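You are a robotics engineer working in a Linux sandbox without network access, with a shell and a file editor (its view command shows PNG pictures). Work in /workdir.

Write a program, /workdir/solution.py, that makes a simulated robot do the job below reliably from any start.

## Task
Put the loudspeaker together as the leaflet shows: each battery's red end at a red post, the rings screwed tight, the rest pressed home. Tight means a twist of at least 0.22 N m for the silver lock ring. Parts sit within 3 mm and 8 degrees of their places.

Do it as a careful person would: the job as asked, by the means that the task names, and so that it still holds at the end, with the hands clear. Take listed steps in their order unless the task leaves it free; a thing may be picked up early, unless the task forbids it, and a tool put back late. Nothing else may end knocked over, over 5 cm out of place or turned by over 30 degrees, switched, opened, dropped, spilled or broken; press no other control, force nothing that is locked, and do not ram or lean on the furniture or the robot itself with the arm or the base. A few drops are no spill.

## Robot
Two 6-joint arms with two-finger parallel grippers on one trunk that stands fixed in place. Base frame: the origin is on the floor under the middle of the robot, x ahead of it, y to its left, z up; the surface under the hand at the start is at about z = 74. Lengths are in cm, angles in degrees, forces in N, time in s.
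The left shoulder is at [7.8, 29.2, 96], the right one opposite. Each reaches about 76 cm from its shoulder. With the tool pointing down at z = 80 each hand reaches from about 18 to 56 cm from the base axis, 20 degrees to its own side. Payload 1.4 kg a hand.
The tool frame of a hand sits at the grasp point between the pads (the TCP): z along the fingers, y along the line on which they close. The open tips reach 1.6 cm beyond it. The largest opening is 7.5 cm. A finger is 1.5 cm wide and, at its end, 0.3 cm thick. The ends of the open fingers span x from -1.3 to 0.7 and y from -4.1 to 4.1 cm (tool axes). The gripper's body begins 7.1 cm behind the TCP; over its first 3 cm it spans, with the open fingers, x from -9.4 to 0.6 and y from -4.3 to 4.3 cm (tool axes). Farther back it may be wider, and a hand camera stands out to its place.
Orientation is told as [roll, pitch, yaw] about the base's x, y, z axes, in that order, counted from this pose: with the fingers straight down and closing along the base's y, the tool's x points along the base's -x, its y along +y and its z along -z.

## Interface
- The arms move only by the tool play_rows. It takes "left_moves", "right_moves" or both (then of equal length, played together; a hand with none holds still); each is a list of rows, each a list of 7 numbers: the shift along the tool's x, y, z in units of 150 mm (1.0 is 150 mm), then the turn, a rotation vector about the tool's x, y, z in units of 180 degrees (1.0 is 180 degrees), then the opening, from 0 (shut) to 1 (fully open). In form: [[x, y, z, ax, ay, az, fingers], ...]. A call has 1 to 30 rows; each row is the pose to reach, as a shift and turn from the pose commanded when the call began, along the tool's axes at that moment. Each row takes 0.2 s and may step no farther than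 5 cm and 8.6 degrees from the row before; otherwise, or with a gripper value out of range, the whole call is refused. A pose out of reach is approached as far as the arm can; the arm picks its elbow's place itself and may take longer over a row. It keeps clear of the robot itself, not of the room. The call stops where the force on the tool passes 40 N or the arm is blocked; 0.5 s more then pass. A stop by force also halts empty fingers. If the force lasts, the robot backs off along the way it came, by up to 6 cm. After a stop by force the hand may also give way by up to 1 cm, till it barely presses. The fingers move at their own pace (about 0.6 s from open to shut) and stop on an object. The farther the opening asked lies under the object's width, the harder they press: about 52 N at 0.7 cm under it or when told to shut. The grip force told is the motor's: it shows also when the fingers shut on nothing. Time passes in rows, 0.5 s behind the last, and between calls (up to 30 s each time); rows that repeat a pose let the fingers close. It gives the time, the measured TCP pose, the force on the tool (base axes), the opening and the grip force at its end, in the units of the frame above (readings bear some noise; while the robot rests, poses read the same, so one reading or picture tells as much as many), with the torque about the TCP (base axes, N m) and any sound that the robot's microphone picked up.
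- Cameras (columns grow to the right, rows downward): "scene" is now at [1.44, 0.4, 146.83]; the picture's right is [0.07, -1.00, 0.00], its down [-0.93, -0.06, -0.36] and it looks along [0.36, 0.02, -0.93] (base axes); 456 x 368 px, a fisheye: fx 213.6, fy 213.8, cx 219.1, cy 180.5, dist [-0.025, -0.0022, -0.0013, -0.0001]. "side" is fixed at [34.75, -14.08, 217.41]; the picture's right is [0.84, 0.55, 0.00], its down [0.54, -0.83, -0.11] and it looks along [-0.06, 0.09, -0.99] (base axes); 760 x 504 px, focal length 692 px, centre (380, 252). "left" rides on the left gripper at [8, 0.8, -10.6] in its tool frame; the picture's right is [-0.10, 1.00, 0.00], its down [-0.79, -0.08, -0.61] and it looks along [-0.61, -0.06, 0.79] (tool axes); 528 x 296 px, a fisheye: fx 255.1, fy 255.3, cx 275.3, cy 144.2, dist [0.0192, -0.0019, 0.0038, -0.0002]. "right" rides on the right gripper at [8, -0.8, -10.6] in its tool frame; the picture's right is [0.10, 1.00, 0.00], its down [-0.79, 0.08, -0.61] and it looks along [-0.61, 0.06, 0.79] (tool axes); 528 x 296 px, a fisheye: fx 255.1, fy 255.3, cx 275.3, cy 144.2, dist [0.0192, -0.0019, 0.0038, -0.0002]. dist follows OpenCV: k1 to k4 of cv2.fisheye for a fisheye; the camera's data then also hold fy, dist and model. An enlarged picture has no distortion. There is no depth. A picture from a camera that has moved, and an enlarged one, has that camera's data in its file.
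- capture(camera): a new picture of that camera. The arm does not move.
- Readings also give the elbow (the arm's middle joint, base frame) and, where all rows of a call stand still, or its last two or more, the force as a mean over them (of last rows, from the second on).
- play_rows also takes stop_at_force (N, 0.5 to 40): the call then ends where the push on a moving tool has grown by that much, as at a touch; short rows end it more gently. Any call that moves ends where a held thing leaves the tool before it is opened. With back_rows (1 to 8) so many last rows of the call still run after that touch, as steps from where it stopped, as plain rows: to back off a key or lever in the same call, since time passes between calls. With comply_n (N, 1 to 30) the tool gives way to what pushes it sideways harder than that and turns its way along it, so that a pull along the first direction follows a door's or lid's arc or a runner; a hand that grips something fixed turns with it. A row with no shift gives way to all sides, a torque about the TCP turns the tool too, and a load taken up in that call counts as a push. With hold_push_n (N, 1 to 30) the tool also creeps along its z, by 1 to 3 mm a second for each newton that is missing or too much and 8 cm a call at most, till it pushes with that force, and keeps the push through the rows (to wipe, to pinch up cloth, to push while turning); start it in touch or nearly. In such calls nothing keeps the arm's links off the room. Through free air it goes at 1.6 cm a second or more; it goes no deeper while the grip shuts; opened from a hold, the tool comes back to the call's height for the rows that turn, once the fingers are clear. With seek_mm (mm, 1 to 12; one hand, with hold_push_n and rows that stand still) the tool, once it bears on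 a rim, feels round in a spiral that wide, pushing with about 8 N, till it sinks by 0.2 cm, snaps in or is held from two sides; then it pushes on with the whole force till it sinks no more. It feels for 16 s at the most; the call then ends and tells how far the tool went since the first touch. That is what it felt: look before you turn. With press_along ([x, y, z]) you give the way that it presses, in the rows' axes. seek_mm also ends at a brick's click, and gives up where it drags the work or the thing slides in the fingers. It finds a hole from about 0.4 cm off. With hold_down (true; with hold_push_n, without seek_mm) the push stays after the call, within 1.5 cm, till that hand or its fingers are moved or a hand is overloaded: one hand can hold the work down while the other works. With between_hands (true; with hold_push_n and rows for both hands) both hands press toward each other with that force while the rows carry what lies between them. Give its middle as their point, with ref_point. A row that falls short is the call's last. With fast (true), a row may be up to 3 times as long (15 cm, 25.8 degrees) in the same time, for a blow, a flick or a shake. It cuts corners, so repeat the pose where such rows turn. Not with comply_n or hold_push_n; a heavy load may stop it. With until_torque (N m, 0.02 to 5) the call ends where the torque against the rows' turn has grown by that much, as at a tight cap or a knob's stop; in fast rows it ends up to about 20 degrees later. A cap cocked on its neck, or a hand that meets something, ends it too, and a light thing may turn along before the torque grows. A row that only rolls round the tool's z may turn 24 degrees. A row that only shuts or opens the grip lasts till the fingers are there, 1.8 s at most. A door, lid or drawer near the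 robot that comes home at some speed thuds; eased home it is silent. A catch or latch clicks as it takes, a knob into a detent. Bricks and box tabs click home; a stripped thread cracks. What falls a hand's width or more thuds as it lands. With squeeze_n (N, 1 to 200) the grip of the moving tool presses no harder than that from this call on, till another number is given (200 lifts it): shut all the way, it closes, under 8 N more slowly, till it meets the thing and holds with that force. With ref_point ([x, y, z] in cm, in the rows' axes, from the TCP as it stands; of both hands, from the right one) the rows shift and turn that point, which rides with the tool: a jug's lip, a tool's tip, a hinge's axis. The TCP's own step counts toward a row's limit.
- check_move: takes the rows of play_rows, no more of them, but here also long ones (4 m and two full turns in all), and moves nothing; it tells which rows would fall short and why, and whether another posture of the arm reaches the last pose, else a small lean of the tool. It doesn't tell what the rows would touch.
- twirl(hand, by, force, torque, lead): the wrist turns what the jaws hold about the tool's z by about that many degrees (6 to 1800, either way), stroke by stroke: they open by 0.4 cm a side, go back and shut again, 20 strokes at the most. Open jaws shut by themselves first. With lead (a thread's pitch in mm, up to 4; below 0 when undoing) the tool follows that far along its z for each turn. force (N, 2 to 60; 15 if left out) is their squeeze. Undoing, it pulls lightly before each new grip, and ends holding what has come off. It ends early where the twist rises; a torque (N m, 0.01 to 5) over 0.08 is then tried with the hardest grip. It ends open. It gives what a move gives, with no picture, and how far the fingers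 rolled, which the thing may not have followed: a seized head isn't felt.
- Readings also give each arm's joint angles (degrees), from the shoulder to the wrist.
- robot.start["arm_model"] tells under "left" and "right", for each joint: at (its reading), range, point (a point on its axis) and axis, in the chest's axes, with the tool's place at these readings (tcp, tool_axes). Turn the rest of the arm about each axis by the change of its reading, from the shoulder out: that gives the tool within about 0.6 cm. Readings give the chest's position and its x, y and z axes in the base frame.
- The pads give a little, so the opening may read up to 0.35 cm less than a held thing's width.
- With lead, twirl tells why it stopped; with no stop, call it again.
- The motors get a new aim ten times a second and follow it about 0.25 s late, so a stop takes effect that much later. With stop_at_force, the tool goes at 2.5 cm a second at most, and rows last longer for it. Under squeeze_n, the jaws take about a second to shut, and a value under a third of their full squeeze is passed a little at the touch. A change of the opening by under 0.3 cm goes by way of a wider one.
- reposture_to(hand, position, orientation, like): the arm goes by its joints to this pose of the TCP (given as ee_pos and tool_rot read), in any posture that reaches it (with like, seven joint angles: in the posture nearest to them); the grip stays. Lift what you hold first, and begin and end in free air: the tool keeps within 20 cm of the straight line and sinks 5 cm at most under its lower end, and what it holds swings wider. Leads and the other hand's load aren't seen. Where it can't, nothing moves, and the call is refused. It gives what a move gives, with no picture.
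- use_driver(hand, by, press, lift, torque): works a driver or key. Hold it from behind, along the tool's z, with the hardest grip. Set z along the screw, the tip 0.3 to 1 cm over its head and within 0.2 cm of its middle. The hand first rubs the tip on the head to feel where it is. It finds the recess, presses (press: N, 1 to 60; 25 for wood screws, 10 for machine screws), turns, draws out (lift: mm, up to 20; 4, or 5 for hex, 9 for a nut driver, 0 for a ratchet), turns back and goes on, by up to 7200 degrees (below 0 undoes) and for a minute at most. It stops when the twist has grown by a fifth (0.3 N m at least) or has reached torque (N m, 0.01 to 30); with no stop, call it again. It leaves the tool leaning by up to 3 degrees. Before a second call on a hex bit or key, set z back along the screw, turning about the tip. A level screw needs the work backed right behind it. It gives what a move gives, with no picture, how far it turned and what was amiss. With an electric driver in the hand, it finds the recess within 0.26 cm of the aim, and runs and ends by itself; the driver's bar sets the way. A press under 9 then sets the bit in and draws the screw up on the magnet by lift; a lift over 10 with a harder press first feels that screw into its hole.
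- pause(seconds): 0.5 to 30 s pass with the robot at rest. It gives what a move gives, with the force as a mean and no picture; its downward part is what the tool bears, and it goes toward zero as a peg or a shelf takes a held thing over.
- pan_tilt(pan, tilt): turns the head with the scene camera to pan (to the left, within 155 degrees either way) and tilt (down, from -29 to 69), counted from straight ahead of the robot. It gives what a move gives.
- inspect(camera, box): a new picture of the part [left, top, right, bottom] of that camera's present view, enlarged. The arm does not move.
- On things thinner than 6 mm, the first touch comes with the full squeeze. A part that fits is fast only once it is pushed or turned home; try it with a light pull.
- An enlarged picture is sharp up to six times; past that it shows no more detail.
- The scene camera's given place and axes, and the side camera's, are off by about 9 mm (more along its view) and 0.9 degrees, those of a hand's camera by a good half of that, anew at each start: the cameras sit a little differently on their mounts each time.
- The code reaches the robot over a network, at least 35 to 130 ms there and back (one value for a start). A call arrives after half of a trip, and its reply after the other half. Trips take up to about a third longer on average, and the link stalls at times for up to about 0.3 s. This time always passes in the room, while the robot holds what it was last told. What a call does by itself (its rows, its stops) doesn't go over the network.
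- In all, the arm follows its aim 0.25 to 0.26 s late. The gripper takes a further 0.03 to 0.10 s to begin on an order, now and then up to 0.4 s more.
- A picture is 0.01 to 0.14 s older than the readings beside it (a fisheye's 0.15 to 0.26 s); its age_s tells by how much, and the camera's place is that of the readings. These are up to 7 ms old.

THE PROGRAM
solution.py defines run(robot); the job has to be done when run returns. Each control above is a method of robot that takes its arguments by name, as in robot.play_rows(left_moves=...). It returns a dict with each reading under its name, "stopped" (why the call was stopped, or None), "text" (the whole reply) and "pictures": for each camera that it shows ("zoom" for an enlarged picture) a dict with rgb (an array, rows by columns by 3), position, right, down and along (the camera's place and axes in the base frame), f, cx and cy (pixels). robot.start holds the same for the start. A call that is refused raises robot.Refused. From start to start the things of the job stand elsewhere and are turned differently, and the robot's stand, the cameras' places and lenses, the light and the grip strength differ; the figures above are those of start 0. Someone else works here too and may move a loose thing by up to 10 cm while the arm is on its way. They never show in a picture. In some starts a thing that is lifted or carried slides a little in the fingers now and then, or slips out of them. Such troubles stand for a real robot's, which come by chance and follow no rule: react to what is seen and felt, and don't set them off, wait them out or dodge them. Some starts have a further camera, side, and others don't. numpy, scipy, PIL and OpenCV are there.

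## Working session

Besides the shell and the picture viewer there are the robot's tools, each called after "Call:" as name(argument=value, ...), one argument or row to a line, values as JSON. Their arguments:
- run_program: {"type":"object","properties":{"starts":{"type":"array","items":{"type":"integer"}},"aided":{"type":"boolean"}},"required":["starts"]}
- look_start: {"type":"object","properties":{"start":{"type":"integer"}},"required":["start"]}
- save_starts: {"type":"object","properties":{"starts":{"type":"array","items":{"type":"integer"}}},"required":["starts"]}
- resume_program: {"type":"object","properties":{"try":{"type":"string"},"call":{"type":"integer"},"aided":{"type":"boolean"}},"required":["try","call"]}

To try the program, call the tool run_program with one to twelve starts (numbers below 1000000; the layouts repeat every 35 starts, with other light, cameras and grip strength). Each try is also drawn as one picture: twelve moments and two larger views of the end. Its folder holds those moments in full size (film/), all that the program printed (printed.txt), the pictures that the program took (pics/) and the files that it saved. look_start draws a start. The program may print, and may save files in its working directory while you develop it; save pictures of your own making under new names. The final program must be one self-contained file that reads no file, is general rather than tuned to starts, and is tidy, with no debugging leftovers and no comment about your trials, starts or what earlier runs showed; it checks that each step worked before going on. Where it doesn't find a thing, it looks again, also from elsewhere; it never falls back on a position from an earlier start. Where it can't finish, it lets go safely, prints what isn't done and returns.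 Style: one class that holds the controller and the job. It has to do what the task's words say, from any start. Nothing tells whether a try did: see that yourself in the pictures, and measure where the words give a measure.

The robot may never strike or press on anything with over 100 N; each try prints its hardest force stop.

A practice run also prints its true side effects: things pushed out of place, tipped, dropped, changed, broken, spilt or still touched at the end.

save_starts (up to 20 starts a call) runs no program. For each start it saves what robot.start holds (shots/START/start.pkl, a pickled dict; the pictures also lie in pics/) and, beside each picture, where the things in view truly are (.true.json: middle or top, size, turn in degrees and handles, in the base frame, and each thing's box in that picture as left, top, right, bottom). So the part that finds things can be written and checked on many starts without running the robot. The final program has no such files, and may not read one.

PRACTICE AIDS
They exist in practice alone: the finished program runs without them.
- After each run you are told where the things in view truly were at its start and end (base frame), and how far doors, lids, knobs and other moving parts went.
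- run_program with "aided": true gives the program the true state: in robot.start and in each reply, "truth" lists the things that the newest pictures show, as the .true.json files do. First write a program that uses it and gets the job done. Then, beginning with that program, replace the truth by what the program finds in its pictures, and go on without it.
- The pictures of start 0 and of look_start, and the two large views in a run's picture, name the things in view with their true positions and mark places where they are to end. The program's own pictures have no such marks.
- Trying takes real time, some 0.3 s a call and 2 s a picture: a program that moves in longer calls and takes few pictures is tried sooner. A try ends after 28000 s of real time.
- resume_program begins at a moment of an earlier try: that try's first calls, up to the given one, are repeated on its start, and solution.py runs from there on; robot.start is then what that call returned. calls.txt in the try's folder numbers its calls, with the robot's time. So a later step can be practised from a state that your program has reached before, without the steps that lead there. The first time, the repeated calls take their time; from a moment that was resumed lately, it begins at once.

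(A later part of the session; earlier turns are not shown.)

```bash
cd /workdir; cat src/60_handling.py
```

```text
    # ------------------------------------------------------------ choosing grasps

    def stances(self, arm, kind, pose, grasps, spare, lifts=(0,), every=1):
        """For each grasp of a part at a pose: the least cost, and the spun and lifted pose that has it."""
        spins = PARTS[kind].spins[::every if len(PARTS[kind].spins) > 2 else 1]
        poses = np.array([shift(0, 0, lift) @ pose @ spin for lift in lifts for spin in spins])
        costs = np.full((len(grasps.tools), len(poses)), np.inf)
        downward = grasps.tools[:, :3, 2] @ poses[:, 2, :3].T < -0.5
        level = np.abs(grasps.tools[:, :3, 1] @ poses[:, 2, :3].T) < 0.6
        for width in np.unique(grasps.widths):
            rows, columns = np.nonzero(downward & level & (grasps.widths == width)[:, None])
            if len(rows):
                costs[rows, columns] = stance_cost(arm, self.maps, poses[columns] @ grasps.tools[rows], width, spare)
        costs += np.repeat(np.array(lifts) * 2 + (np.array(lifts) > 0), len(spins))
        return costs.min(1), poses[costs.argmin(1)]

    def seat_ways(self, arm, kind, seat, grasps):
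        """For each grasp: what it costs to put the part in its seat, and the pose at which it is let go."""
        lifts = np.unique(np.linspace(0, PARTS[kind].let_go, 4))
        costs, poses = self.stances(arm, kind, seat, grasps, 0.4, lifts)
        crosswise = ((poses @ grasps.tools)[:, :3, 1] @ self.case.pose[:3, 0]) ** 2
        costs = 1.5 * costs + crosswise * shape_of(kind).radius / 2
        return Record(grasps=grasps, costs=costs, poses=poses, final=np.ones(len(costs), bool))

    def stopovers(self, kind):
        """Poses in which a part can be laid down on free, flat spots of the bench."""
        shape = shape_of(kind)
        top, bottom = widened(self.maps[0], min(shape.radius, 4) + 2), -widened(-self.ground, min(shape.radius, 4) + 0.5)
        spots = PLAN_GRID[::4, ::4].reshape(-1, 3)
        spots = spots[((top - bottom)[cells_of(spots)] < 0.2) & (apply(inverse(self.case.pose), spots)[:, 0] > TABLE_EDGE + 7)]
        spots = np.unique([spots[np.linalg.norm(spots[:, :2] - aim, axis=1).argmin()] for aim in HANDY_SPOTS], axis=0)
        poses = []
        for pose in resting_poses(kind, 30):
            foot = apply(pose, shape.points)[:, 2].min()
            if foot > -2.85:
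                poses += [shift(x, y, self.ground[cells_of(np.array([x, y]))] - foot) @ pose for x, y, _ in spots]
        footprints = [cells_of(apply(pose, shape.specks)) for pose in poses]
        return np.array([pose for pose, cells in zip(poses, footprints)
                         if self.maps[4][cells].max() - self.ground[cells].min() < MARGINS[4] + 0.2])

    def stopover_ways(self, arm, thing, stopovers, grasps):
        """For each stopover and grasp: the cost of picking up, and the cost and pose of putting down.

        A part may be put down tilted about the jaws' axis, and then drops onto its base or its side:
        by a little, or by more if it is flat or lay on its head.
        """
        flat = thing.kind in FLAT_KINDS
        angles = np.array((0, -13, 13, -26, 26, -39, 39)[:7 if thing.pose[2, 2] < -0.6 else 5 if flat else 3])
        swings = np.array([shift(FINGERTIP) @ turn(Y, degrees) @ shift(-FINGERTIP) for degrees in angles])
        rises = flat * 0.75 * shape_of(thing.kind).high[0] * np.abs(np.sin(np.radians(angles)))
        found = [[self.stances(arm, thing.kind, pose, Record(tools=grasps.tools @ swung, widths=grasps.widths), 0.8, [rise], 2)
                  for pose in stopovers] for swung, rise in zip(swings, rises)]
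        costs, poses = (np.array([[item[k] for item in row] for row in found]) for k in (0, 1))
        poses = poses @ (grasps.tools @ swings[:, None] @ np.linalg.inv(grasps.tools))[:, None]
        uprightness, at_rest = poses[..., 2, 2], stopovers[:, None, 2, 2]
        topples = np.where(at_rest > 0.9, flat & (uprightness > 0.85), (uprightness < at_rest - 0.2) & (uprightness > -0.44))
        steep, odd = np.abs(angles)[:, None, None], np.array([[oddness(thing.kind, pose)] for pose in stopovers])
        putting = np.where((steep < 20) | topples, costs + 3 * np.sqrt(steep / 13) + 60 * odd, np.inf)
        best = putting.argmin(0)
        return costs[0], putting.min(0), np.take_along_axis(poses, best[None, ..., None, None], 0)[0]

    def add_detours(self, thing, ways):
        """Lowers the costs in each arm's ways to a seat by laying the part down and gripping it anew."""
        grasps, stopovers = grasps_of(thing.kind), self.stopovers(thing.kind)
        stopovers = stopovers[stopovers[:, 2, 2] > -0.9]
        tables = [self.stopover_ways(arm, thing, stopovers, grasps) for arm in self.arms]
        for _ in range(3):
            onward = np.min([(picking + grasps.costs + way.costs).min(1) for (picking, _, _), way in zip(tables, ways)], 0)
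            for (_, putting, poses), way in zip(tables, ways):
                costs = putting + onward[:, None] + DETOUR
                better = np.flatnonzero(costs.min(0) < way.costs)
                way.costs[better], way.final[better] = costs.min(0)[better], False
                way.poses[better] = poses[costs.argmin(0)[better], better]

    def grasp_plan(self, arm, thing, way):
        """The cheapest grasp with which an arm can pick a part up and take it on its way."""
        grasps, able = way.grasps, np.flatnonzero(np.isfinite(way.costs))
        if not len(able):
            return Record(cost=np.inf)
        picking, picks = self.stances(arm, thing.kind, thing.pose, Record(tools=grasps.tools[able], widths=grasps.widths[able]), 1.2)
        total = picking + (grasps.costs + way.costs)[able]
        best = able[total.argmin()]
        return Record(cost=total.min(), arm=arm, thing=thing, way=way, grasp=grasps.tools[best], width=grasps.widths[best],
                      spin=inverse(thing.pose) @ picks[total.argmin()], place=way.poses[best], final=way.final[best])

    def best_plan(self, thing, ways):
        return min((self.grasp_plan(arm, thing, way) for arm, way in zip(self.arms, ways)), key=lambda plan: plan.cost)

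    def fetch_plan(self, thing):
        """The easiest way to get hold of a part at all, in order to lay it down nearer."""
        self.remap(without=thing)
        stopovers, square, rough = self.stopovers(thing.kind), [], []
        stopovers = stopovers[[oddness(thing.kind, pose) == 0 for pose in stopovers]]
        for arm in self.arms:
            grasps = grasps_of(thing.kind)
            righting = self.stopover_ways(arm, thing, stopovers, grasps)[1].min(0, initial=14)
            square.append(open_way(grasps, righting / 2))
            grasps = rough_grasps(arm, thing)
            rough.append(open_way(grasps, np.full(len(grasps.tools), 7.0)))
        return min(self.best_plan(thing, square), self.best_plan(thing, rough), key=lambda plan: plan.cost)

    def neighbours(self, thing):
        """The loose parts that lie close enough to a part to be in the fingers' way, the nearest first."""
        def gap(other):
            return length(middle_of(other) - middle_of(thing)) - shape_of(other.kind).radius - shape_of(thing.kind).radius
        return sorted((other for other in self.things if not other.seated and other is not thing and gap(other) < 2.5), key=gap)

    def choose(self, kind, seat):
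        """The best plan for bringing a loose part of a kind to a seat, or else for clearing the way to one.

        A part that lies on the case goes first.
        """
        grasps, plans = grasps_of(kind), []
        if not self.loose(kind):
            raise Setback(f'no {kind} is in sight')
        others = [other for name, other in self.steps if name == kind and other is not seat and not self.done(kind, other)]
        on_case = [thing for thing in self.loose(kind) if np.all(np.abs(self.from_case(thing)[:2]) < [3, 12.5])]
        for thing in on_case or self.loose(kind):
            self.remap(without=thing)
            ways = [self.seat_ways(arm, kind, seat, grasps) for arm in self.arms]
            plan = self.best_plan(thing, ways)
            elsewhere = [self.best_plan(thing, [self.seat_ways(arm, kind, other, grasps) for arm in self.arms]).cost
                         for other in others]
            plan.thing, plan.ways, plan.regret = thing, ways, min(plan.cost, 35) - min([*elsewhere, 35])
            plans.append(plan)
        for plan in sorted(plans, key=lambda plan: plan.regret):
            if plan.cost > 2 * DETOUR:
                fetch = self.fetch_plan(plan.thing)
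                if not np.isfinite(fetch.cost):
                    continue
                if not fetch.way.grasps.rough and plan.cost > fetch.cost + DETOUR + 4:
                    self.add_detours(plan.thing, plan.ways)
                    plan = self.best_plan(plan.thing, plan.ways)
                return plan if plan.cost < fetch.cost + 6 * DETOUR else fetch
            return plan
        for neighbour in [other for plan in plans for other in self.neighbours(plan.thing)]:
            fetch = self.fetch_plan(neighbour)
            if np.isfinite(fetch.cost):
                return fetch
        self.doubted += [(kind, middle_of(thing)) for thing in self.loose(kind)]
        raise Setback(f'the {kind} cannot be gripped as it lies')

    def shut_off_later(self, thing):
        """Tells whether a part will be much harder to reach once the steps before its own are done."""
        last = max(index for index, (kind, _) in enumerate(self.steps) if kind == thing.kind)
        built = [new_thing(kind, seat) for kind, seat in self.steps[:last]]
        gone = {kind for kind, _ in self.steps[:last]} - {thing.kind}
        others, costs = [other for other in self.things if other is not thing], []
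        for things in others, built + [other for other in others if other.kind not in gone]:
            self.maps = relief(self.ground, things)
            costs.append(min(self.stances(arm, thing.kind, thing.pose, grasps_of(thing.kind), 1.2)[0].min() for arm in self.arms))
        self.remap()
        return costs[1] >= costs[0] + 3.5

    def present_grasp(self, arm):
        return Record(tools=inverse(arm.held.grip)[None], widths=np.array([arm.held.width]))

    # ------------------------------------------------------------ picking up and putting down

    def pick(self, plan):
        """Picks a part up.  Gives the plan as it was revised at close sight, or None if the part needs another."""
        arm, thing = plan.arm, plan.thing
        self.remap()
        self.engage(arm)
        arm.opening = min(plan.width + 2.0, 7.5)
        self.travel(arm, self.raised(arm, thing.pose @ plan.spin @ plan.grasp, 5.0))
        self.fix_on_thing(arm, thing, anew=True)
        self.remap(without=thing)
        expected, plan = plan.cost, self.grasp_plan(arm, thing, plan.way)
        if plan.cost > expected + DETOUR:
            return None
        self.remap()
        tool = thing.pose @ plan.spin @ plan.grasp
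        arm.opening = min(plan.width + 1.2, 7.5)
        self.travel(arm, self.raised(arm, shift(2.4 * way_out(tool)) @ tool, 0))
        self.fix_on_thing(arm, thing)
        tool = thing.pose @ plan.spin @ plan.grasp
        self.settle(arm, self.raised(arm, shift(2.0 * way_out(tool)) @ tool, 0), 0.28, 0.6, 4.0, tries=2)
        self.settle(arm, tool, 0.12, 0.09, 2.0)
        grip = inverse(true_tool(arm)) @ thing.pose @ plan.spin
        self.set_jaws(arm, plan.width + 0.4, plan.width + 0.4, plan.width, 0.0, 0.0, 0.0, squeeze_n=200)
        rough = plan.way.grasps.rough
        if not max(plan.width - 0.6 - 2.5 * rough, 0.15) < arm.width < plan.width + 0.3 + 0.3 * rough:
            self.set_jaws(arm, min(plan.width + 1.2, 7.5))
            raise Setback(f'the grip on the {thing.kind} missed')
        arm.held, thing.width, thing.snapped = thing, arm.width + 0.15 if rough else plan.width, False
        thing.grip = squared(thing.kind, grip) if rough else shift(0, -(grip @ plan.grasp)[1, 3], 0) @ grip
        self.remap()
        self.withdraw(arm, 2.5)
        self.fix_in_hand(arm)
        return plan

    def release(self, arm):
        thing = arm.held
        thing.pose, thing.grip, thing.spread = true_tool(arm) @ thing.grip, None, covariance(0.25, 5)
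        arm.held = None
        self.set_jaws(arm, min(thing.width + 0.5, 7.5))
        self.withdraw(arm, 2.5)

    def put_down(self, arm, pose):
        """Sets the held part down on the bench and sees how it has come to rest."""
        thing = arm.held
        pose = grounded(thing.kind, pose, self.ground)
        tool, points = pose @ inverse(thing.grip), apply(pose, shape_of(thing.kind).points)
        foot = apply(inverse(tool), points[points[:, 2] < points[:, 2].min() + 0.1].mean(0))
        self.sounds = ''
        self.travel(arm, self.raised(arm, tool, 1.5))
        self.settle(arm, shift(0, 0, 1.2) @ tool, 0.3, 0.4, 2.5, foot)
        self.sink(arm, tool, foot, 2.0)
        self.ease(arm)
        self.release(arm)
        thing.pose = grounded(thing.kind, shift(middle_of(thing)) @ nearest_rest(thing.kind, pose), self.ground)
        thing.spread = covariance((0.5, 0.5, 0.1), (3, 3, 8))
        self.withdraw(arm, 2.0)
        self.fix_on_thing(arm, thing, anew=True)

    def lay_down(self, arm):
        """Puts the held part on a handy spot, the right way up if the arm can."""
        thing, shape = arm.held, shape_of(arm.held.kind)
        self.remap()
        stopovers = self.stopovers(thing.kind)
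        _, costs, poses = self.stopover_ways(arm, thing, stopovers, self.present_grasp(arm))
        costs = costs[:, 0] + 100 * np.array([oddness(thing.kind, pose) for pose in stopovers])
        if np.isfinite(costs.min()):
            return self.put_down(arm, poses[costs.argmin(), 0])
        # No rest suits the grip: the part goes down as it hangs from a hand in an easy posture.
        spots = np.unique(np.array([apply(pose, shape.middle) for pose in stopovers]).round(1), axis=0)
        tools = np.vstack([shift(spot + Z) @ ATTITUDES[::7] @ shift(-apply(thing.grip, shape.middle)) for spot in spots])
        self.put_down(arm, tools[stance_cost(arm, self.maps, tools, thing.width, 0.8).argmin()] @ thing.grip)

    # ------------------------------------------------------------ putting in

    def sink(self, arm, goal, point, limit, floor=-np.inf, rim=np.inf, snug=np.inf):
        """Lets the tool down its line in `goal`, pushing harder, up to a limit, whenever it stalls.

        It ends at a snap, at the height `floor`, or early at a stall over the height `rim`.  Stalled
        over `snug`, it wiggles.  Gives the height reached.
        """
        height, force = (apply(true_tool(arm), point) - apply(goal, point))[2], 0.0
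        with suppress(Stopped):
            for _ in range(24):
                if self.snap_heard() or force > limit or height < floor + 0.08:
                    break
                before, height = height, self.bear(arm, goal, point, force, min(0.4, max(height - floor, 0.1)))
                if before - height < 0.1 and not self.snap_heard():
                    if force >= 2 and height > snug:
                        before, height = height, self.bear(arm, goal, point, force - 1, 0.1, wiggles(1 + force / 3))
                    if force >= 2 and height > rim:
                        break
                    if before - height < 0.15:
                        force += 2 + force // 4
        return height

    def observe(self, arm, seat):
        """Measures the kit and checks the grip in one picture."""
        thing, shape = arm.held, shape_of(arm.held.kind)
        target = apply(seat, shape.middle)
        view = self.hand_view(arm, (target + apply(true_tool(arm) @ thing.grip, shape.middle)) / 2, 12.0)
        fit = self.fit_in_hand(arm, view, False)
        slide, degrees = apart(thing.grip @ shift(shape.middle), fit.pose @ shift(shape.middle))
        if fit.support < 0.5 or slide > 0.12 or degrees * shape.radius > 8:
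            self.fix_in_hand(arm)
        self.locate_hand(arm, view, target)

    def insert(self, arm, seat, place):
        """Sets the held part in its seat, or as far in as the fingers can follow it."""
        thing, spec, shape = arm.held, PARTS[arm.held.kind], shape_of(arm.held.kind)
        way = self.seat_ways(arm, thing.kind, seat, self.present_grasp(arm))
        place = way.poses[0] if np.isfinite(way.costs[0]) else place
        lift = max((apply(place, shape.middle) - apply(seat, shape.middle))[2].round(2), 0)
        seat, aside = shift(0, 0, -lift) @ place, np.zeros(3)
        target = apply(seat, shape.middle) * [1, 1, 0] + apply(seat, shape.points)[:, 2].min() * Z
        foot = apply(inverse(seat), target)

        def tool_at(height):
            return shift(aside + height * Z) @ seat @ inverse(thing.grip)

        def offset():
            return apply(true_tool(arm) @ thing.grip, foot) - target

        self.sounds = ''
        self.travel(arm, self.raised(arm, tool_at(spec.entry), 1.4))
        self.observe(arm, seat)
        for ahead, across in NUDGES:
            sight = unit(target - (true_tool(arm) @ arm.mount)[:3, 3])
            aside += ahead * unit(sight * [1, 1, 0]) + across * unit(np.cross(Z, sight))
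            for _ in range(3):
                degrees = min(2.0, 9 / shape.radius), min(2.0, 9 / shape.radius), spec.twist
                self.settle(arm, swung_up(arm, tool_at(spec.entry), 0.8), 0.04, 0.4, degrees, apply(thing.grip, foot))
                before = offset()
                self.observe(arm, seat)
                if length((offset() - before) * [1, 1, 0.3]) < 0.07:
                    break
            self.lower(arm, offset()[2] - aside[2] - spec.entry + min(0.45, spec.entry - lift))
            height = self.sink(arm, tool_at(0), apply(thing.grip, foot), spec.push, lift or -np.inf,
                               max(spec.mouth - 0.25, 0.5), spec.snug)
            self.ease(arm)
            thing.snapped = self.snap_heard()
            if thing.snapped:
                return seat
            self.observe(arm, seat)
            if min(offset()[2], height + 0.15) < max(spec.snug, lift + 0.15):
                return seat
            # The height at which the part stalled is known, so it tells the pictures' error along their sight.
            error = min(offset()[2] - spec.entry, offset()[2] - spec.mouth, key=abs)
            aside = sight * sight[2] / (sight[2] ** 2 + 0.45) * error * (abs(error) < 0.3)
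            self.follow(arm, self.line(arm, tool_at(spec.entry + 1.2), 3.0))
            self.renew_command(arm)
        raise Setback(f'the {thing.kind} does not go in')

    def measure_seated(self, arm, thing, seat):
        """Looks at a part that should be in its seat.  Gives how far it is aside, too high and tilted."""
        shape, point = shape_of(thing.kind), middle_of(thing)
        view = self.hand_view(arm, point, 12.0)
        self.locate_hand(arm, view, point)
        view = self.hand_view(arm, point, shape.radius + 1.0) if shape.radius < 5 else view
        view.pose = true_tool(arm) @ arm.mount
        edges_at = part_edges(thing.kind, seat, [other for other in self.things if other.seated])
        starts = [thing.pose] + [shift(0, 0, height) @ seat for height in (0, 0.35, 0.7)]
        fit = best_fit(view, edges_at, starts, covariance((0.1, 0.1, 0.3), 3), 0.15, shape.middle, seat, 0.7)
        if fit.support < 0.45 and not thing.snapped:
            self.forget(thing)
            raise Setback(f'the {thing.kind} is not in its place')
        thing.pose = fit.pose
        return deviation(thing.kind, fit.pose, seat)

    # ------------------------------------------------------------ pressing home

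    def press_plan(self, arm, pose, spot):
        """The easiest pose in which the fingertips of an arm rest on a spot of a part."""
        tools = ATTITUDES.copy()
        if spot.closing is not None:
            tools = tools[np.abs(tools[:, :3, 1] @ pose[:3, :3] @ spot.closing) > 0.96]
        tools[:, :3, 3] = apply(pose, spot.point) - tools[:, :3, :3] @ FINGERTIP
        costs = stance_cost(arm, self.maps, tools, spot.opening, 0) + np.abs(tools[:, 2, 1]) * 10 * min(spot.opening, 1)
        return Record(cost=costs.min() + 2 * arm.parked, arm=arm, tool=tools[costs.argmin()])

    def hover(self, thing, seat, spot):
        """Brings the handier arm's fingertips over a spot of a part in its seat.  Gives the plan for pressing there."""
        self.remap(without=thing)
        plan = min((self.press_plan(arm, seat, spot) for arm in self.arms), key=lambda plan: plan.cost)
        self.remap()
        if not np.isfinite(plan.cost):
            raise Setback(f'the {thing.kind} cannot be reached in its place')
        plan.proud = max(deviation(thing.kind, thing.pose, seat)[1], 0)
        self.engage(plan.arm)
        plan.arm.opening = spot.opening
        self.travel(plan.arm, self.raised(plan.arm, plan.tool, plan.proud + 1.5))
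        return plan

    def press_home(self, thing, seat, spot):
        """Pushes a part down with the fingertips till it snaps in.  Gives the arm that did it."""
        self.sounds = ''
        plan, point = self.hover(thing, seat, spot), apply(seat, spot.point)
        arm = plan.arm
        self.locate_hand(arm, self.hand_view(arm, point, 12), point)
        self.settle(arm, swung_up(arm, shift(0, 0, plan.proud) @ plan.tool, 0.7), 0.08, 0.35, 3, FINGERTIP)
        self.lower(arm, 1.1)
        self.sink(arm, plan.tool, FINGERTIP, 14, -0.7)
        self.ease(arm)
        thing.snapped |= self.snap_heard()
        self.withdraw(arm, 2.5)
        return arm

    # ------------------------------------------------------------ screwing

    def screw_plan(self, arm, seat):
        """The run of tool poses, clockwise round a ring, with which an arm turns it farthest."""
        grasps, best = grasps_of('ring'), Record(cost=np.inf)
        poses = shift(seat[:3, 3]) @ np.array([turn(Z, degrees) for degrees in range(176, -180, -SCREW_STEP)])
        for grasp, cost in zip(grasps.tools, grasps.costs):
            if grasp[2, 2] < -0.55 and grasp[2, 0] < 0.05 and apply(grasp, FINGERTIP)[2] > 0.3:
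                costs = stance_cost(arm, self.maps, poses @ grasp, 5.6, 1.6)
                for count in range(4, 19):
                    runs = np.convolve(np.minimum(costs, 1e6), np.ones(count) / count, 'valid') + cost + 30 / count
                    if runs.min() + arm.parked < min(best.cost, 1e3):
                        tools = shift(0, 0, 0.2) @ poses[runs.argmin():][:count] @ grasp
                        best = Record(cost=runs.min() + arm.parked, arm=arm, tools=tools)
        return best

    def grip_ring(self, arm, tool, squeeze):
        self.settle(arm, tool, 0.3, 0.25, 3, tries=1)
        self.set_jaws(arm, 0.0, 0.0, 0.0, 0.0, squeeze_n=squeeze)
        if not 5.0 < arm.width < 5.9:
            raise Setback('the grip on the ring missed')

    def turn_ring(self, arm, tools):
        """Takes the gripping hand through poses.  Gives the twist (N m) that the wrist bears at the end."""
        self.follow(arm, tools, rest=2, free=False)
        lag = solve_joints(arm.name, arm.command) - arm.joints - lead_of(arm, arm.joints, arm.way)
        return lag[5] * STIFFNESS[5] / tools[-1][2, 2]

    def leave_ring(self, arm):
        self.ease(arm)
        self.set_jaws(arm, 7.2, 7.2)

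    def run_down(self, arm, tools):
        """A long stroke with a light grip, which slips before the thread is in danger.  Gives its twist."""
        twist_at_end = TIGHT
        self.grip_ring(arm, tools[0], 13)
        with suppress(Stopped):
            twist_at_end = self.turn_ring(arm, shift(0, 0, -0.15) @ tools[1:])
        self.leave_ring(arm)
        self.follow(arm, tools[::-1], rest=1)
        return twist_at_end

    def tighten(self, arm, tool, centre, wanted):
        """A short stroke in small steps with a hard grip.  Tells whether the wanted twist was reached."""
        self.grip_ring(arm, tool, 45)
        start, degrees, borne = true_tool(arm), 0.0, 0.0
        while borne < wanted and degrees < 3 * SCREW_STEP:
            degrees += np.clip((wanted - borne) / 0.06, 1.5, 4)
            borne = self.turn_ring(arm, [motion_about(centre, np.radians([0, 0, 0, 0, 0, -degrees])) @ start])
        self.leave_ring(arm)
        return borne >= wanted

    def screw_tight(self, ring, seat):
        """Runs a ring down its thread and tightens it.  Gives the arm that did it."""
        self.remap(without=ring)
        plan = min((self.screw_plan(arm, seat) for arm in self.arms), key=lambda plan: plan.cost)
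        self.remap()
        if not np.isfinite(plan.cost):
            raise Setback('the ring cannot be turned')
        arm, centre, stroke = plan.arm, seat[:3, 3], SCREW_STEP * (len(plan.tools) - 1)
        self.engage(arm)
        arm.opening = 7.2
        for tool in plan.tools[-1], plan.tools[0]:
            self.travel(arm, self.raised(arm, tool, 2.2))
            self.locate_hand(arm, self.hand_view(arm, centre, 12), centre)
        for _ in range(3 + 2 * THREAD // stroke):
            self.twists.append(self.run_down(arm, plan.tools))
            free, turned = np.clip(np.median(self.twists[:4]), 0.08, 0.2), stroke * len(self.twists)
            if turned > THREAD + 40 or (turned > THREAD / 2 and self.twists[-1] > free + 0.15):
                if self.tighten(arm, plan.tools[0], centre, free + TIGHT):
                    ring.snapped = True
                    self.withdraw(arm, 2.5)
                    return arm
        raise Setback('the ring does not get tight')
```

```bash
cd /workdir; cat src/70_job.py src/55_survey.py
```

```text
    # ------------------------------------------------------------ the job

    def prepare(self):
        """Clears the view, finds the case and the parts, and calibrates the arms."""
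        for arm in self.arms:
            self.park(arm)
        self.find_case()
        case, views = self.case.pose, self.bench_views()
        self.ground = ground_map(case, leaflet_foot(views, case))
        self.steps = [(kind, case @ seat) for kind, spec in PARTS.items() for seat in spec.seats]
        self.steps = [(kind, self.battery_seat(views[1], seat) if kind == 'battery' else seat) for kind, seat in self.steps]
        self.search_bench(views)
        self.remap()
        for arm in self.arms:
            self.calibrate(arm)

    def note_setback(self, setback):
        print(f'Setback: {setback}.')
        for arm in self.arms:
            arm.mishaps += [] if arm.parked else [true_tool(arm)]

    def fetch_early(self):
        """Lays those parts nearer that the growing assembly would shut off."""
        for _ in range(6):
            behind = [thing for thing in self.things if not thing.seated and self.from_case(thing)[0] > 2]
            plans = [self.fetch_plan(thing) for thing in behind if self.shut_off_later(thing)]
            plan = min(plans, key=lambda plan: plan.cost, default=None)
            if not plan or not np.isfinite(plan.cost):
                return
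            try:
                if self.pick(plan):
                    self.lay_down(plan.arm)
            except Setback as setback:
                self.note_setback(setback)
                self.clear_hands()
                self.survey(plan.thing.kind)

    def done(self, kind, seat):
        return any(thing.seated and thing.kind == kind and deviation(kind, thing.pose, seat)[0] < 1 for thing in self.things)

    def lying_in(self, kind, seat):
        """The part, if any, that is in a seat but not yet made fast."""
        return next((thing for thing in self.loose(kind) if nearly_seated(kind, thing.pose, seat)), None)

    def bring(self, kind, seat):
        """Takes a loose part, by stopovers if need be, to its seat and lets it go there."""
        for _ in range(6):
            plan = self.pick(self.choose(kind, seat))
            if plan and plan.final:
                seat = self.insert(plan.arm, seat, plan.place)
                self.release(plan.arm)
                return plan.thing, plan.arm
            if plan and plan.place is None:
                self.lay_down(plan.arm)
            elif plan:
                self.put_down(plan.arm, plan.place)
        raise Setback(f'the {kind} cannot be brought to its place')

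    def secure(self, thing, seat, arm=None):
        """Presses or screws home a part that lies in its seat, and checks that it sits right."""
        kind, spec = thing.kind, PARTS[thing.kind]
        if kind != 'battery':
            seat = min(seat @ spec.spins, key=lambda spun: apart(spun, thing.pose)[1])
        if not arm:
            points = apply(seat, shape_of(kind).points)
            above = np.r_[points[:, :2].mean(0), points[:, 2].max() + 1.5]
            arm = self.hover(thing, seat, press(apply(inverse(seat), above), 4.0)).arm
        aside, high, tilt = self.measure_seated(arm, thing, seat)
        if not thing.snapped and (aside > 0.6 or tilt > 20 or high > max(spec.entry, 0.5)):
            raise Setback(f'the {kind} is not in its place')
        if kind == 'ring' and not thing.snapped:
            aside, high, tilt = self.measure_seated(self.screw_tight(thing, seat), thing, seat)
        for count, spot in enumerate(list(spec.presses) * 2):
            if not thing.snapped and (count < len(spec.presses) or high > 0.12):
                aside, high, tilt = self.measure_seated(self.press_home(thing, seat, spot), thing, seat)
        if not thing.snapped and (aside > 0.28 or tilt > 6 or high > 0.25):
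            raise Setback(f'the {kind} does not sit right')
        thing.pose, thing.seated = seat, True
        self.remap()

    def let_go(self, arm):
        """Frees a hand after a setback.  A part that is in its seat stays there; another is laid down."""
        thing = arm.held
        self.ease(arm)
        if thing and arm.width < max(thing.width - 0.9, 0.15):
            self.forget(thing)
            arm.held = thing = None
        if thing:
            pose = true_tool(arm) @ thing.grip
            offs = [deviation(kind, pose, seat) for kind, seat in self.steps if kind == thing.kind]
            if any(aside < 0.4 and high < PARTS[thing.kind].snug for aside, high, _ in offs):
                return self.release(arm)
        elif not arm.parked:
            self.set_jaws(arm, min(arm.width + 0.5, 7.5))
        if not arm.parked:
            self.withdraw(arm, 3.0)
        if thing:
            self.lay_down(arm)

    def clear_hands(self):
        """Empties and parks both arms, trying again if that is itself interrupted."""
        for arm in sorted(self.arms, key=lambda arm: arm.parked) * 3:
            try:
                if arm.held or not arm.parked:
                    self.let_go(arm)
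                    self.park(arm)
            except Setback as setback:
                print(f'While clearing the {arm.name} hand: {setback}.')

    def fit_part(self, kind, seat):
        """One step of the leaflet.  After each setback it looks anew and tries again."""
        tries_in_seat, self.doubted, self.twists = 0, [], []
        for arm in self.arms:
            arm.mishaps = []
        for attempt in range(14):
            if self.clock > PATIENCE:
                break
            try:
                if attempt or not self.loose(kind):
                    self.clear_hands()
                    if not self.lying_in(kind, seat):
                        self.survey(kind)
                thing, arm = self.lying_in(kind, seat), None
                tries_in_seat += bool(thing)
                if not thing or (tries_in_seat % 2 == 0 and kind != 'ring'):
                    thing, arm = self.bring(kind, seat)
                return self.secure(thing, seat, arm)
            except Setback as setback:
                self.note_setback(setback)
        raise Setback(f'giving up on the {kind}')

    def inspect_speaker(self):
        """Checks with the head camera that all outer parts still sit in place.  Tells whether they do."""
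        self.clear_hands()
        view, sound = self.head_view(self.case.pose[:3, 3], 14), True
        for thing in [thing for thing in self.things if thing.kind not in ('case', 'battery', 'board', 'woofer')]:
            edges_at = part_edges(thing.kind, thing.pose, [other for other in self.things if other is not thing])
            fit = fit_pose(view, edges_at, thing.pose, covariance(0.15, 2), 0.2, shape_of(thing.kind).middle)
            if fit.support < 0.35 and thing.kind not in ('baffle', 'ring'):
                self.forget(thing)
                sound = False
        return sound

    def assemble(self):
        try:
            self.prepare()
            self.fetch_early()
            for _ in range(3):
                for kind, seat in self.steps:
                    if not self.done(kind, seat):
                        self.fit_part(kind, seat)
                if self.inspect_speaker():
                    break
        except Setback as setback:
            print(f'Stopping: {setback}.')
        self.clear_hands()
        undone = [kind for kind, seat in self.steps if not self.done(kind, seat)] if self.steps else list(PARTS)
        print(f'Not done: {", ".join(undone)}.' if undone else 'The loudspeaker is assembled.')


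def run(robot):
    Assembler(robot).assemble()

    # ------------------------------------------------------------ looking with the head

    def head_view(self, point, radius):
        """An enlarged picture round a point, with the robot's own platform masked."""
        head = self.head
        local = apply(inverse(head.correction @ view_of(head.lens).pose), point)
        box = zoom_box(head.lens, local, radius / length(local), 76)
        view = view_of(self.robot.inspect(camera='scene', box=box)['pictures']['zoom'])
        view.image *= head.gains
        view.pose = head.correction @ view.pose
        mask_convex(view, [PLATFORM], 6)
        return view

    def find_case(self):
        """Finds the case, and corrects the head camera so that the case stands level on the mat."""
        self.note(self.robot.pan_tilt(pan=0, tilt=60))
        lens = self.robot.capture(camera='scene')['pictures']['scene']
        self.head = head = Record(lens=lens, correction=np.eye(4), gains=np.ones(3, np.float32))
        image, seen = plan_view([self.head_view((50, 0, MAT), 36)])
        dark = seen & (image.max(2) < 0.55 * np.median(image.max(2)[seen]))
        edges_at = edge_source([(shape_of('case'), np.eye(4))])
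        for point in peaks(cv2.blur(dark.astype(np.float32), (int(22 / STEP), int(6 / STEP))), 3, 3):
            view, middle = self.head_view(point, 16), shift(point[0], point[1], MAT)
            guesses = [middle @ shift(0, 0, rise) @ turn(Z, yaw) for rise in (0, -2, 2) for yaw in range(-12, 13, 2)]
            spread = covariance((3, 3, 1.5), (0.9, 0.9, 6))
            fit = max((fit_pose(view, edges_at, guess, spread, 0.35, prior=middle) for guess in
                       search_pose(view, edges_at, guesses, (0, 0, 0), 13, 4, 0.15)[:4]), key=lambda fit: fit.merit)
            if fit.support > 0.65:
                pose = shift(*fit.pose[:2, 3], MAT) @ turn(Z, heading(fit.pose[:3, 0]))
                head.correction, head.gains = pose @ inverse(fit.pose), balance(view, fit.pose)
                self.case = new_thing('case', pose)
                self.things = [self.case]
                return
        raise Setback('the case is not found')

    def bench_views(self):
        return [self.head_view(apply(self.case.pose, (-6, y, 0)), 21) for y in (-30, 0, 30)]

    def missing(self, kind):
        return len(PARTS[kind].seats) - sum(thing.kind == kind for thing in self.things)

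    def doubts(self, kind, place):
        """How often in this step a part was sought in vain at a place."""
        return sum(name == kind and length(point - place) < 2 for name, point in self.doubted)

    def on_bench(self, points):
        """Which points lie where a part can be."""
        ahead, aside, up = np.moveaxis(apply(inverse(self.case.pose), points), -1, 0)
        return (self.ground[cells_of(points)] < MAT + 4) & (ahead > TABLE_EDGE) & (np.abs(aside) < 48) & (up < 9)

    def search(self, views, kind, on_case=False):
        """Fits of the parts of a kind that some views show on the bench or on the case."""
        shape, heights = shape_of(kind), self.resting_heights()
        views = [seen_from(view, view.pose) for view in views]
        screens = [thing for thing in self.things if on_case and thing.seated and thing.kind != kind]
        for view in views:
            mask_convex(view, [apply(thing.pose, shape_of(thing.kind).specks) for thing in self.things
                               if not any(thing is screen for screen in screens)], 2)
        if on_case:
            places = apply(self.case.pose, [(0, y, 3.5) for y in np.arange(-10.5, 11, 3.5)])
        else:
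            places = likely_places(views, kind, self.on_bench(PLAN_GRID))
        fits = []
        for rank, place in enumerate(places):
            view = max(views, key=lambda view: inset(view, place))
            if inset(view, place) > 0 and sum(fit.merit > 0.78 for fit in fits) < self.missing(kind):
                fit = recognise(view, kind, place, 2.8 if on_case else 1.0 + 0.4 * shape.radius, heights, screens)
                fit.middle = apply(fit.pose, shape.middle)
                fit.merit -= (0.08 if on_case else 0.015 * max(0, rank - 1)) + 0.6 * max(0.0, 0.45 - fit.share)
                fit.merit = max(fit.merit - 0.17 * self.doubts(kind, fit.middle), 0.61 * (fit.merit > 0.76))
                fit.merit *= self.on_bench(fit.middle)
                fit.level = unevenness(kind, fit.pose, widened(heights, 1.0)) < 0.3
                twins = [other for other in fits if length(other.middle - fit.middle) < 2]
                fits = [other for other in fits if length(other.middle - fit.middle) >= 2]
                fits.append(max([fit, *twins], key=lambda fit: fit.merit))
        return fits

    def adopt(self, kind, fits, least=0.5, doubt=0.0):
        """Adds the best of some fits to the known things."""
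        for fit in sorted(fits, key=lambda fit: -fit.merit)[:self.missing(kind)]:
            if fit.merit > least:
                tilt = 1.5 if fit.level else 8
                self.things.append(new_thing(kind, fit.pose, covariance(doubt + 0.1 + 0.05 * tilt, (tilt, tilt, 4))))

    def search_bench(self, views, kinds=CLEAREST_FIRST, wanted=None):
        """Finds the missing parts on the bench; a wanted kind that is not plainly there also on the case."""
        for kind in kinds:
            if self.missing(kind):
                fits = self.search(views, kind)
                if kind == wanted and sum(fit.merit > 0.72 for fit in fits) < self.missing(kind):
                    fits += self.search([self.head_view(self.case.pose[:3, 3], 15)], kind, on_case=True)
                self.adopt(kind, fits)

    def still_there(self, views, thing):
        view = max(views, key=lambda view: inset(view, middle_of(thing)))
        edges_at = part_edges(thing.kind, thing.pose, [self.case])
        fit = fit_pose(view, edges_at, thing.pose, covariance(0.15, 2), 0.2, shape_of(thing.kind).middle)
        return judged(view, thing.kind, fit).merit > 0.6

    def out_of_sight(self, eye, thing):
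        """Tells whether the assembly hides much of a loose part of which nothing has cast doubt."""
        points = apply(thing.pose, shape_of(thing.kind).specks)
        hidden = barred([other for other in self.things if other.seated], points, unit(eye - points))
        return self.from_case(thing)[0] > 3 and hidden.mean() > 0.35 and not self.doubts(thing.kind, middle_of(thing))

    def survey(self, wanted):
        """Looks anew at where the loose parts lie, and ever harder for a wanted kind."""
        views = self.bench_views()
        kept = [thing for thing in self.things if thing.seated or self.out_of_sight(views[0].pose[:3, 3], thing)]
        self.things = kept + [thing for thing in self.things if all(thing is not other for other in kept)
                              and thing.kind != wanted and self.still_there(views, thing)]
        self.search_bench(views, wanted=wanted)
        if not self.loose(wanted):
            self.things = kept
            self.search_bench(views, (wanted, *CLEAREST_FIRST))
        self.remap()
        if not self.loose(wanted):
            self.search_with_hands(wanted)
        if not self.loose(wanted):
            self.doubted = []

    def search_with_hands(self, kind):
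        """Looks for a part from the arms' side, where the head may not see it."""
        for arm in self.arms:
            self.engage(arm)
            side = SIDES[arm.name]
            for ahead, aside in (-18, 30), (-18, 8), (0, 4), (2, 24):
                point = apply(self.case.pose, (ahead, aside * side, 0))
                bearing, tilt = heading(point - [6, 30 * side, 0]), np.interp(point[0], (25, 60), (25, 40))
                goal = shift(max(point[0] - 3, 30), point[1], MAT + 15) @ tool_attitude(bearing / 2, tilt)
                self.travel(arm, self.raised(arm, goal, 0))
                view = self.hand_view(arm, point, 20)
                view.pose = true_tool(arm) @ arm.mount
                self.adopt(kind, self.search([view], kind, on_case=ahead == 0), 0.58, 0.5)
                if self.loose(kind):
                    self.remap()
                    return

    def forget(self, thing):
        self.things = [other for other in self.things if other is not thing]

    def loose(self, kind):
        return [thing for thing in self.things if thing.kind == kind and not thing.seated]

    def from_case(self, thing):
        return apply(inverse(self.case.pose), middle_of(thing))

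    def battery_seat(self, view, seat):
        """A battery's seat, turned so that its red end points to the bay's red post."""
        middle = apply(seat, shape_of('battery').middle)
        red = colour_maps(view.image, False)[RED]
        post = box_corners((-0.4, 0.4), (-0.15, 0.15), (0.0, 0.5))
        ahead, behind = (sample(red, project(view, middle + way * 3.4 * seat[:3, 2] + filled(post, 0.1))[None]).mean()
                         for way in (1, -1))
        return seat if ahead >= behind else shift(middle) @ turn(Z, 180) @ shift(-middle) @ seat

    def resting_heights(self):
        """The heights of the bench and the assembly, without their narrow ridges."""
        heights = self.ground.copy()
        for thing in self.things:
            if thing.seated:
                points = apply(thing.pose, shape_of(thing.kind).skin)
                np.maximum.at(heights, cells_of(points), points[:, 2])
        return -widened(-heights, 0.25)
```

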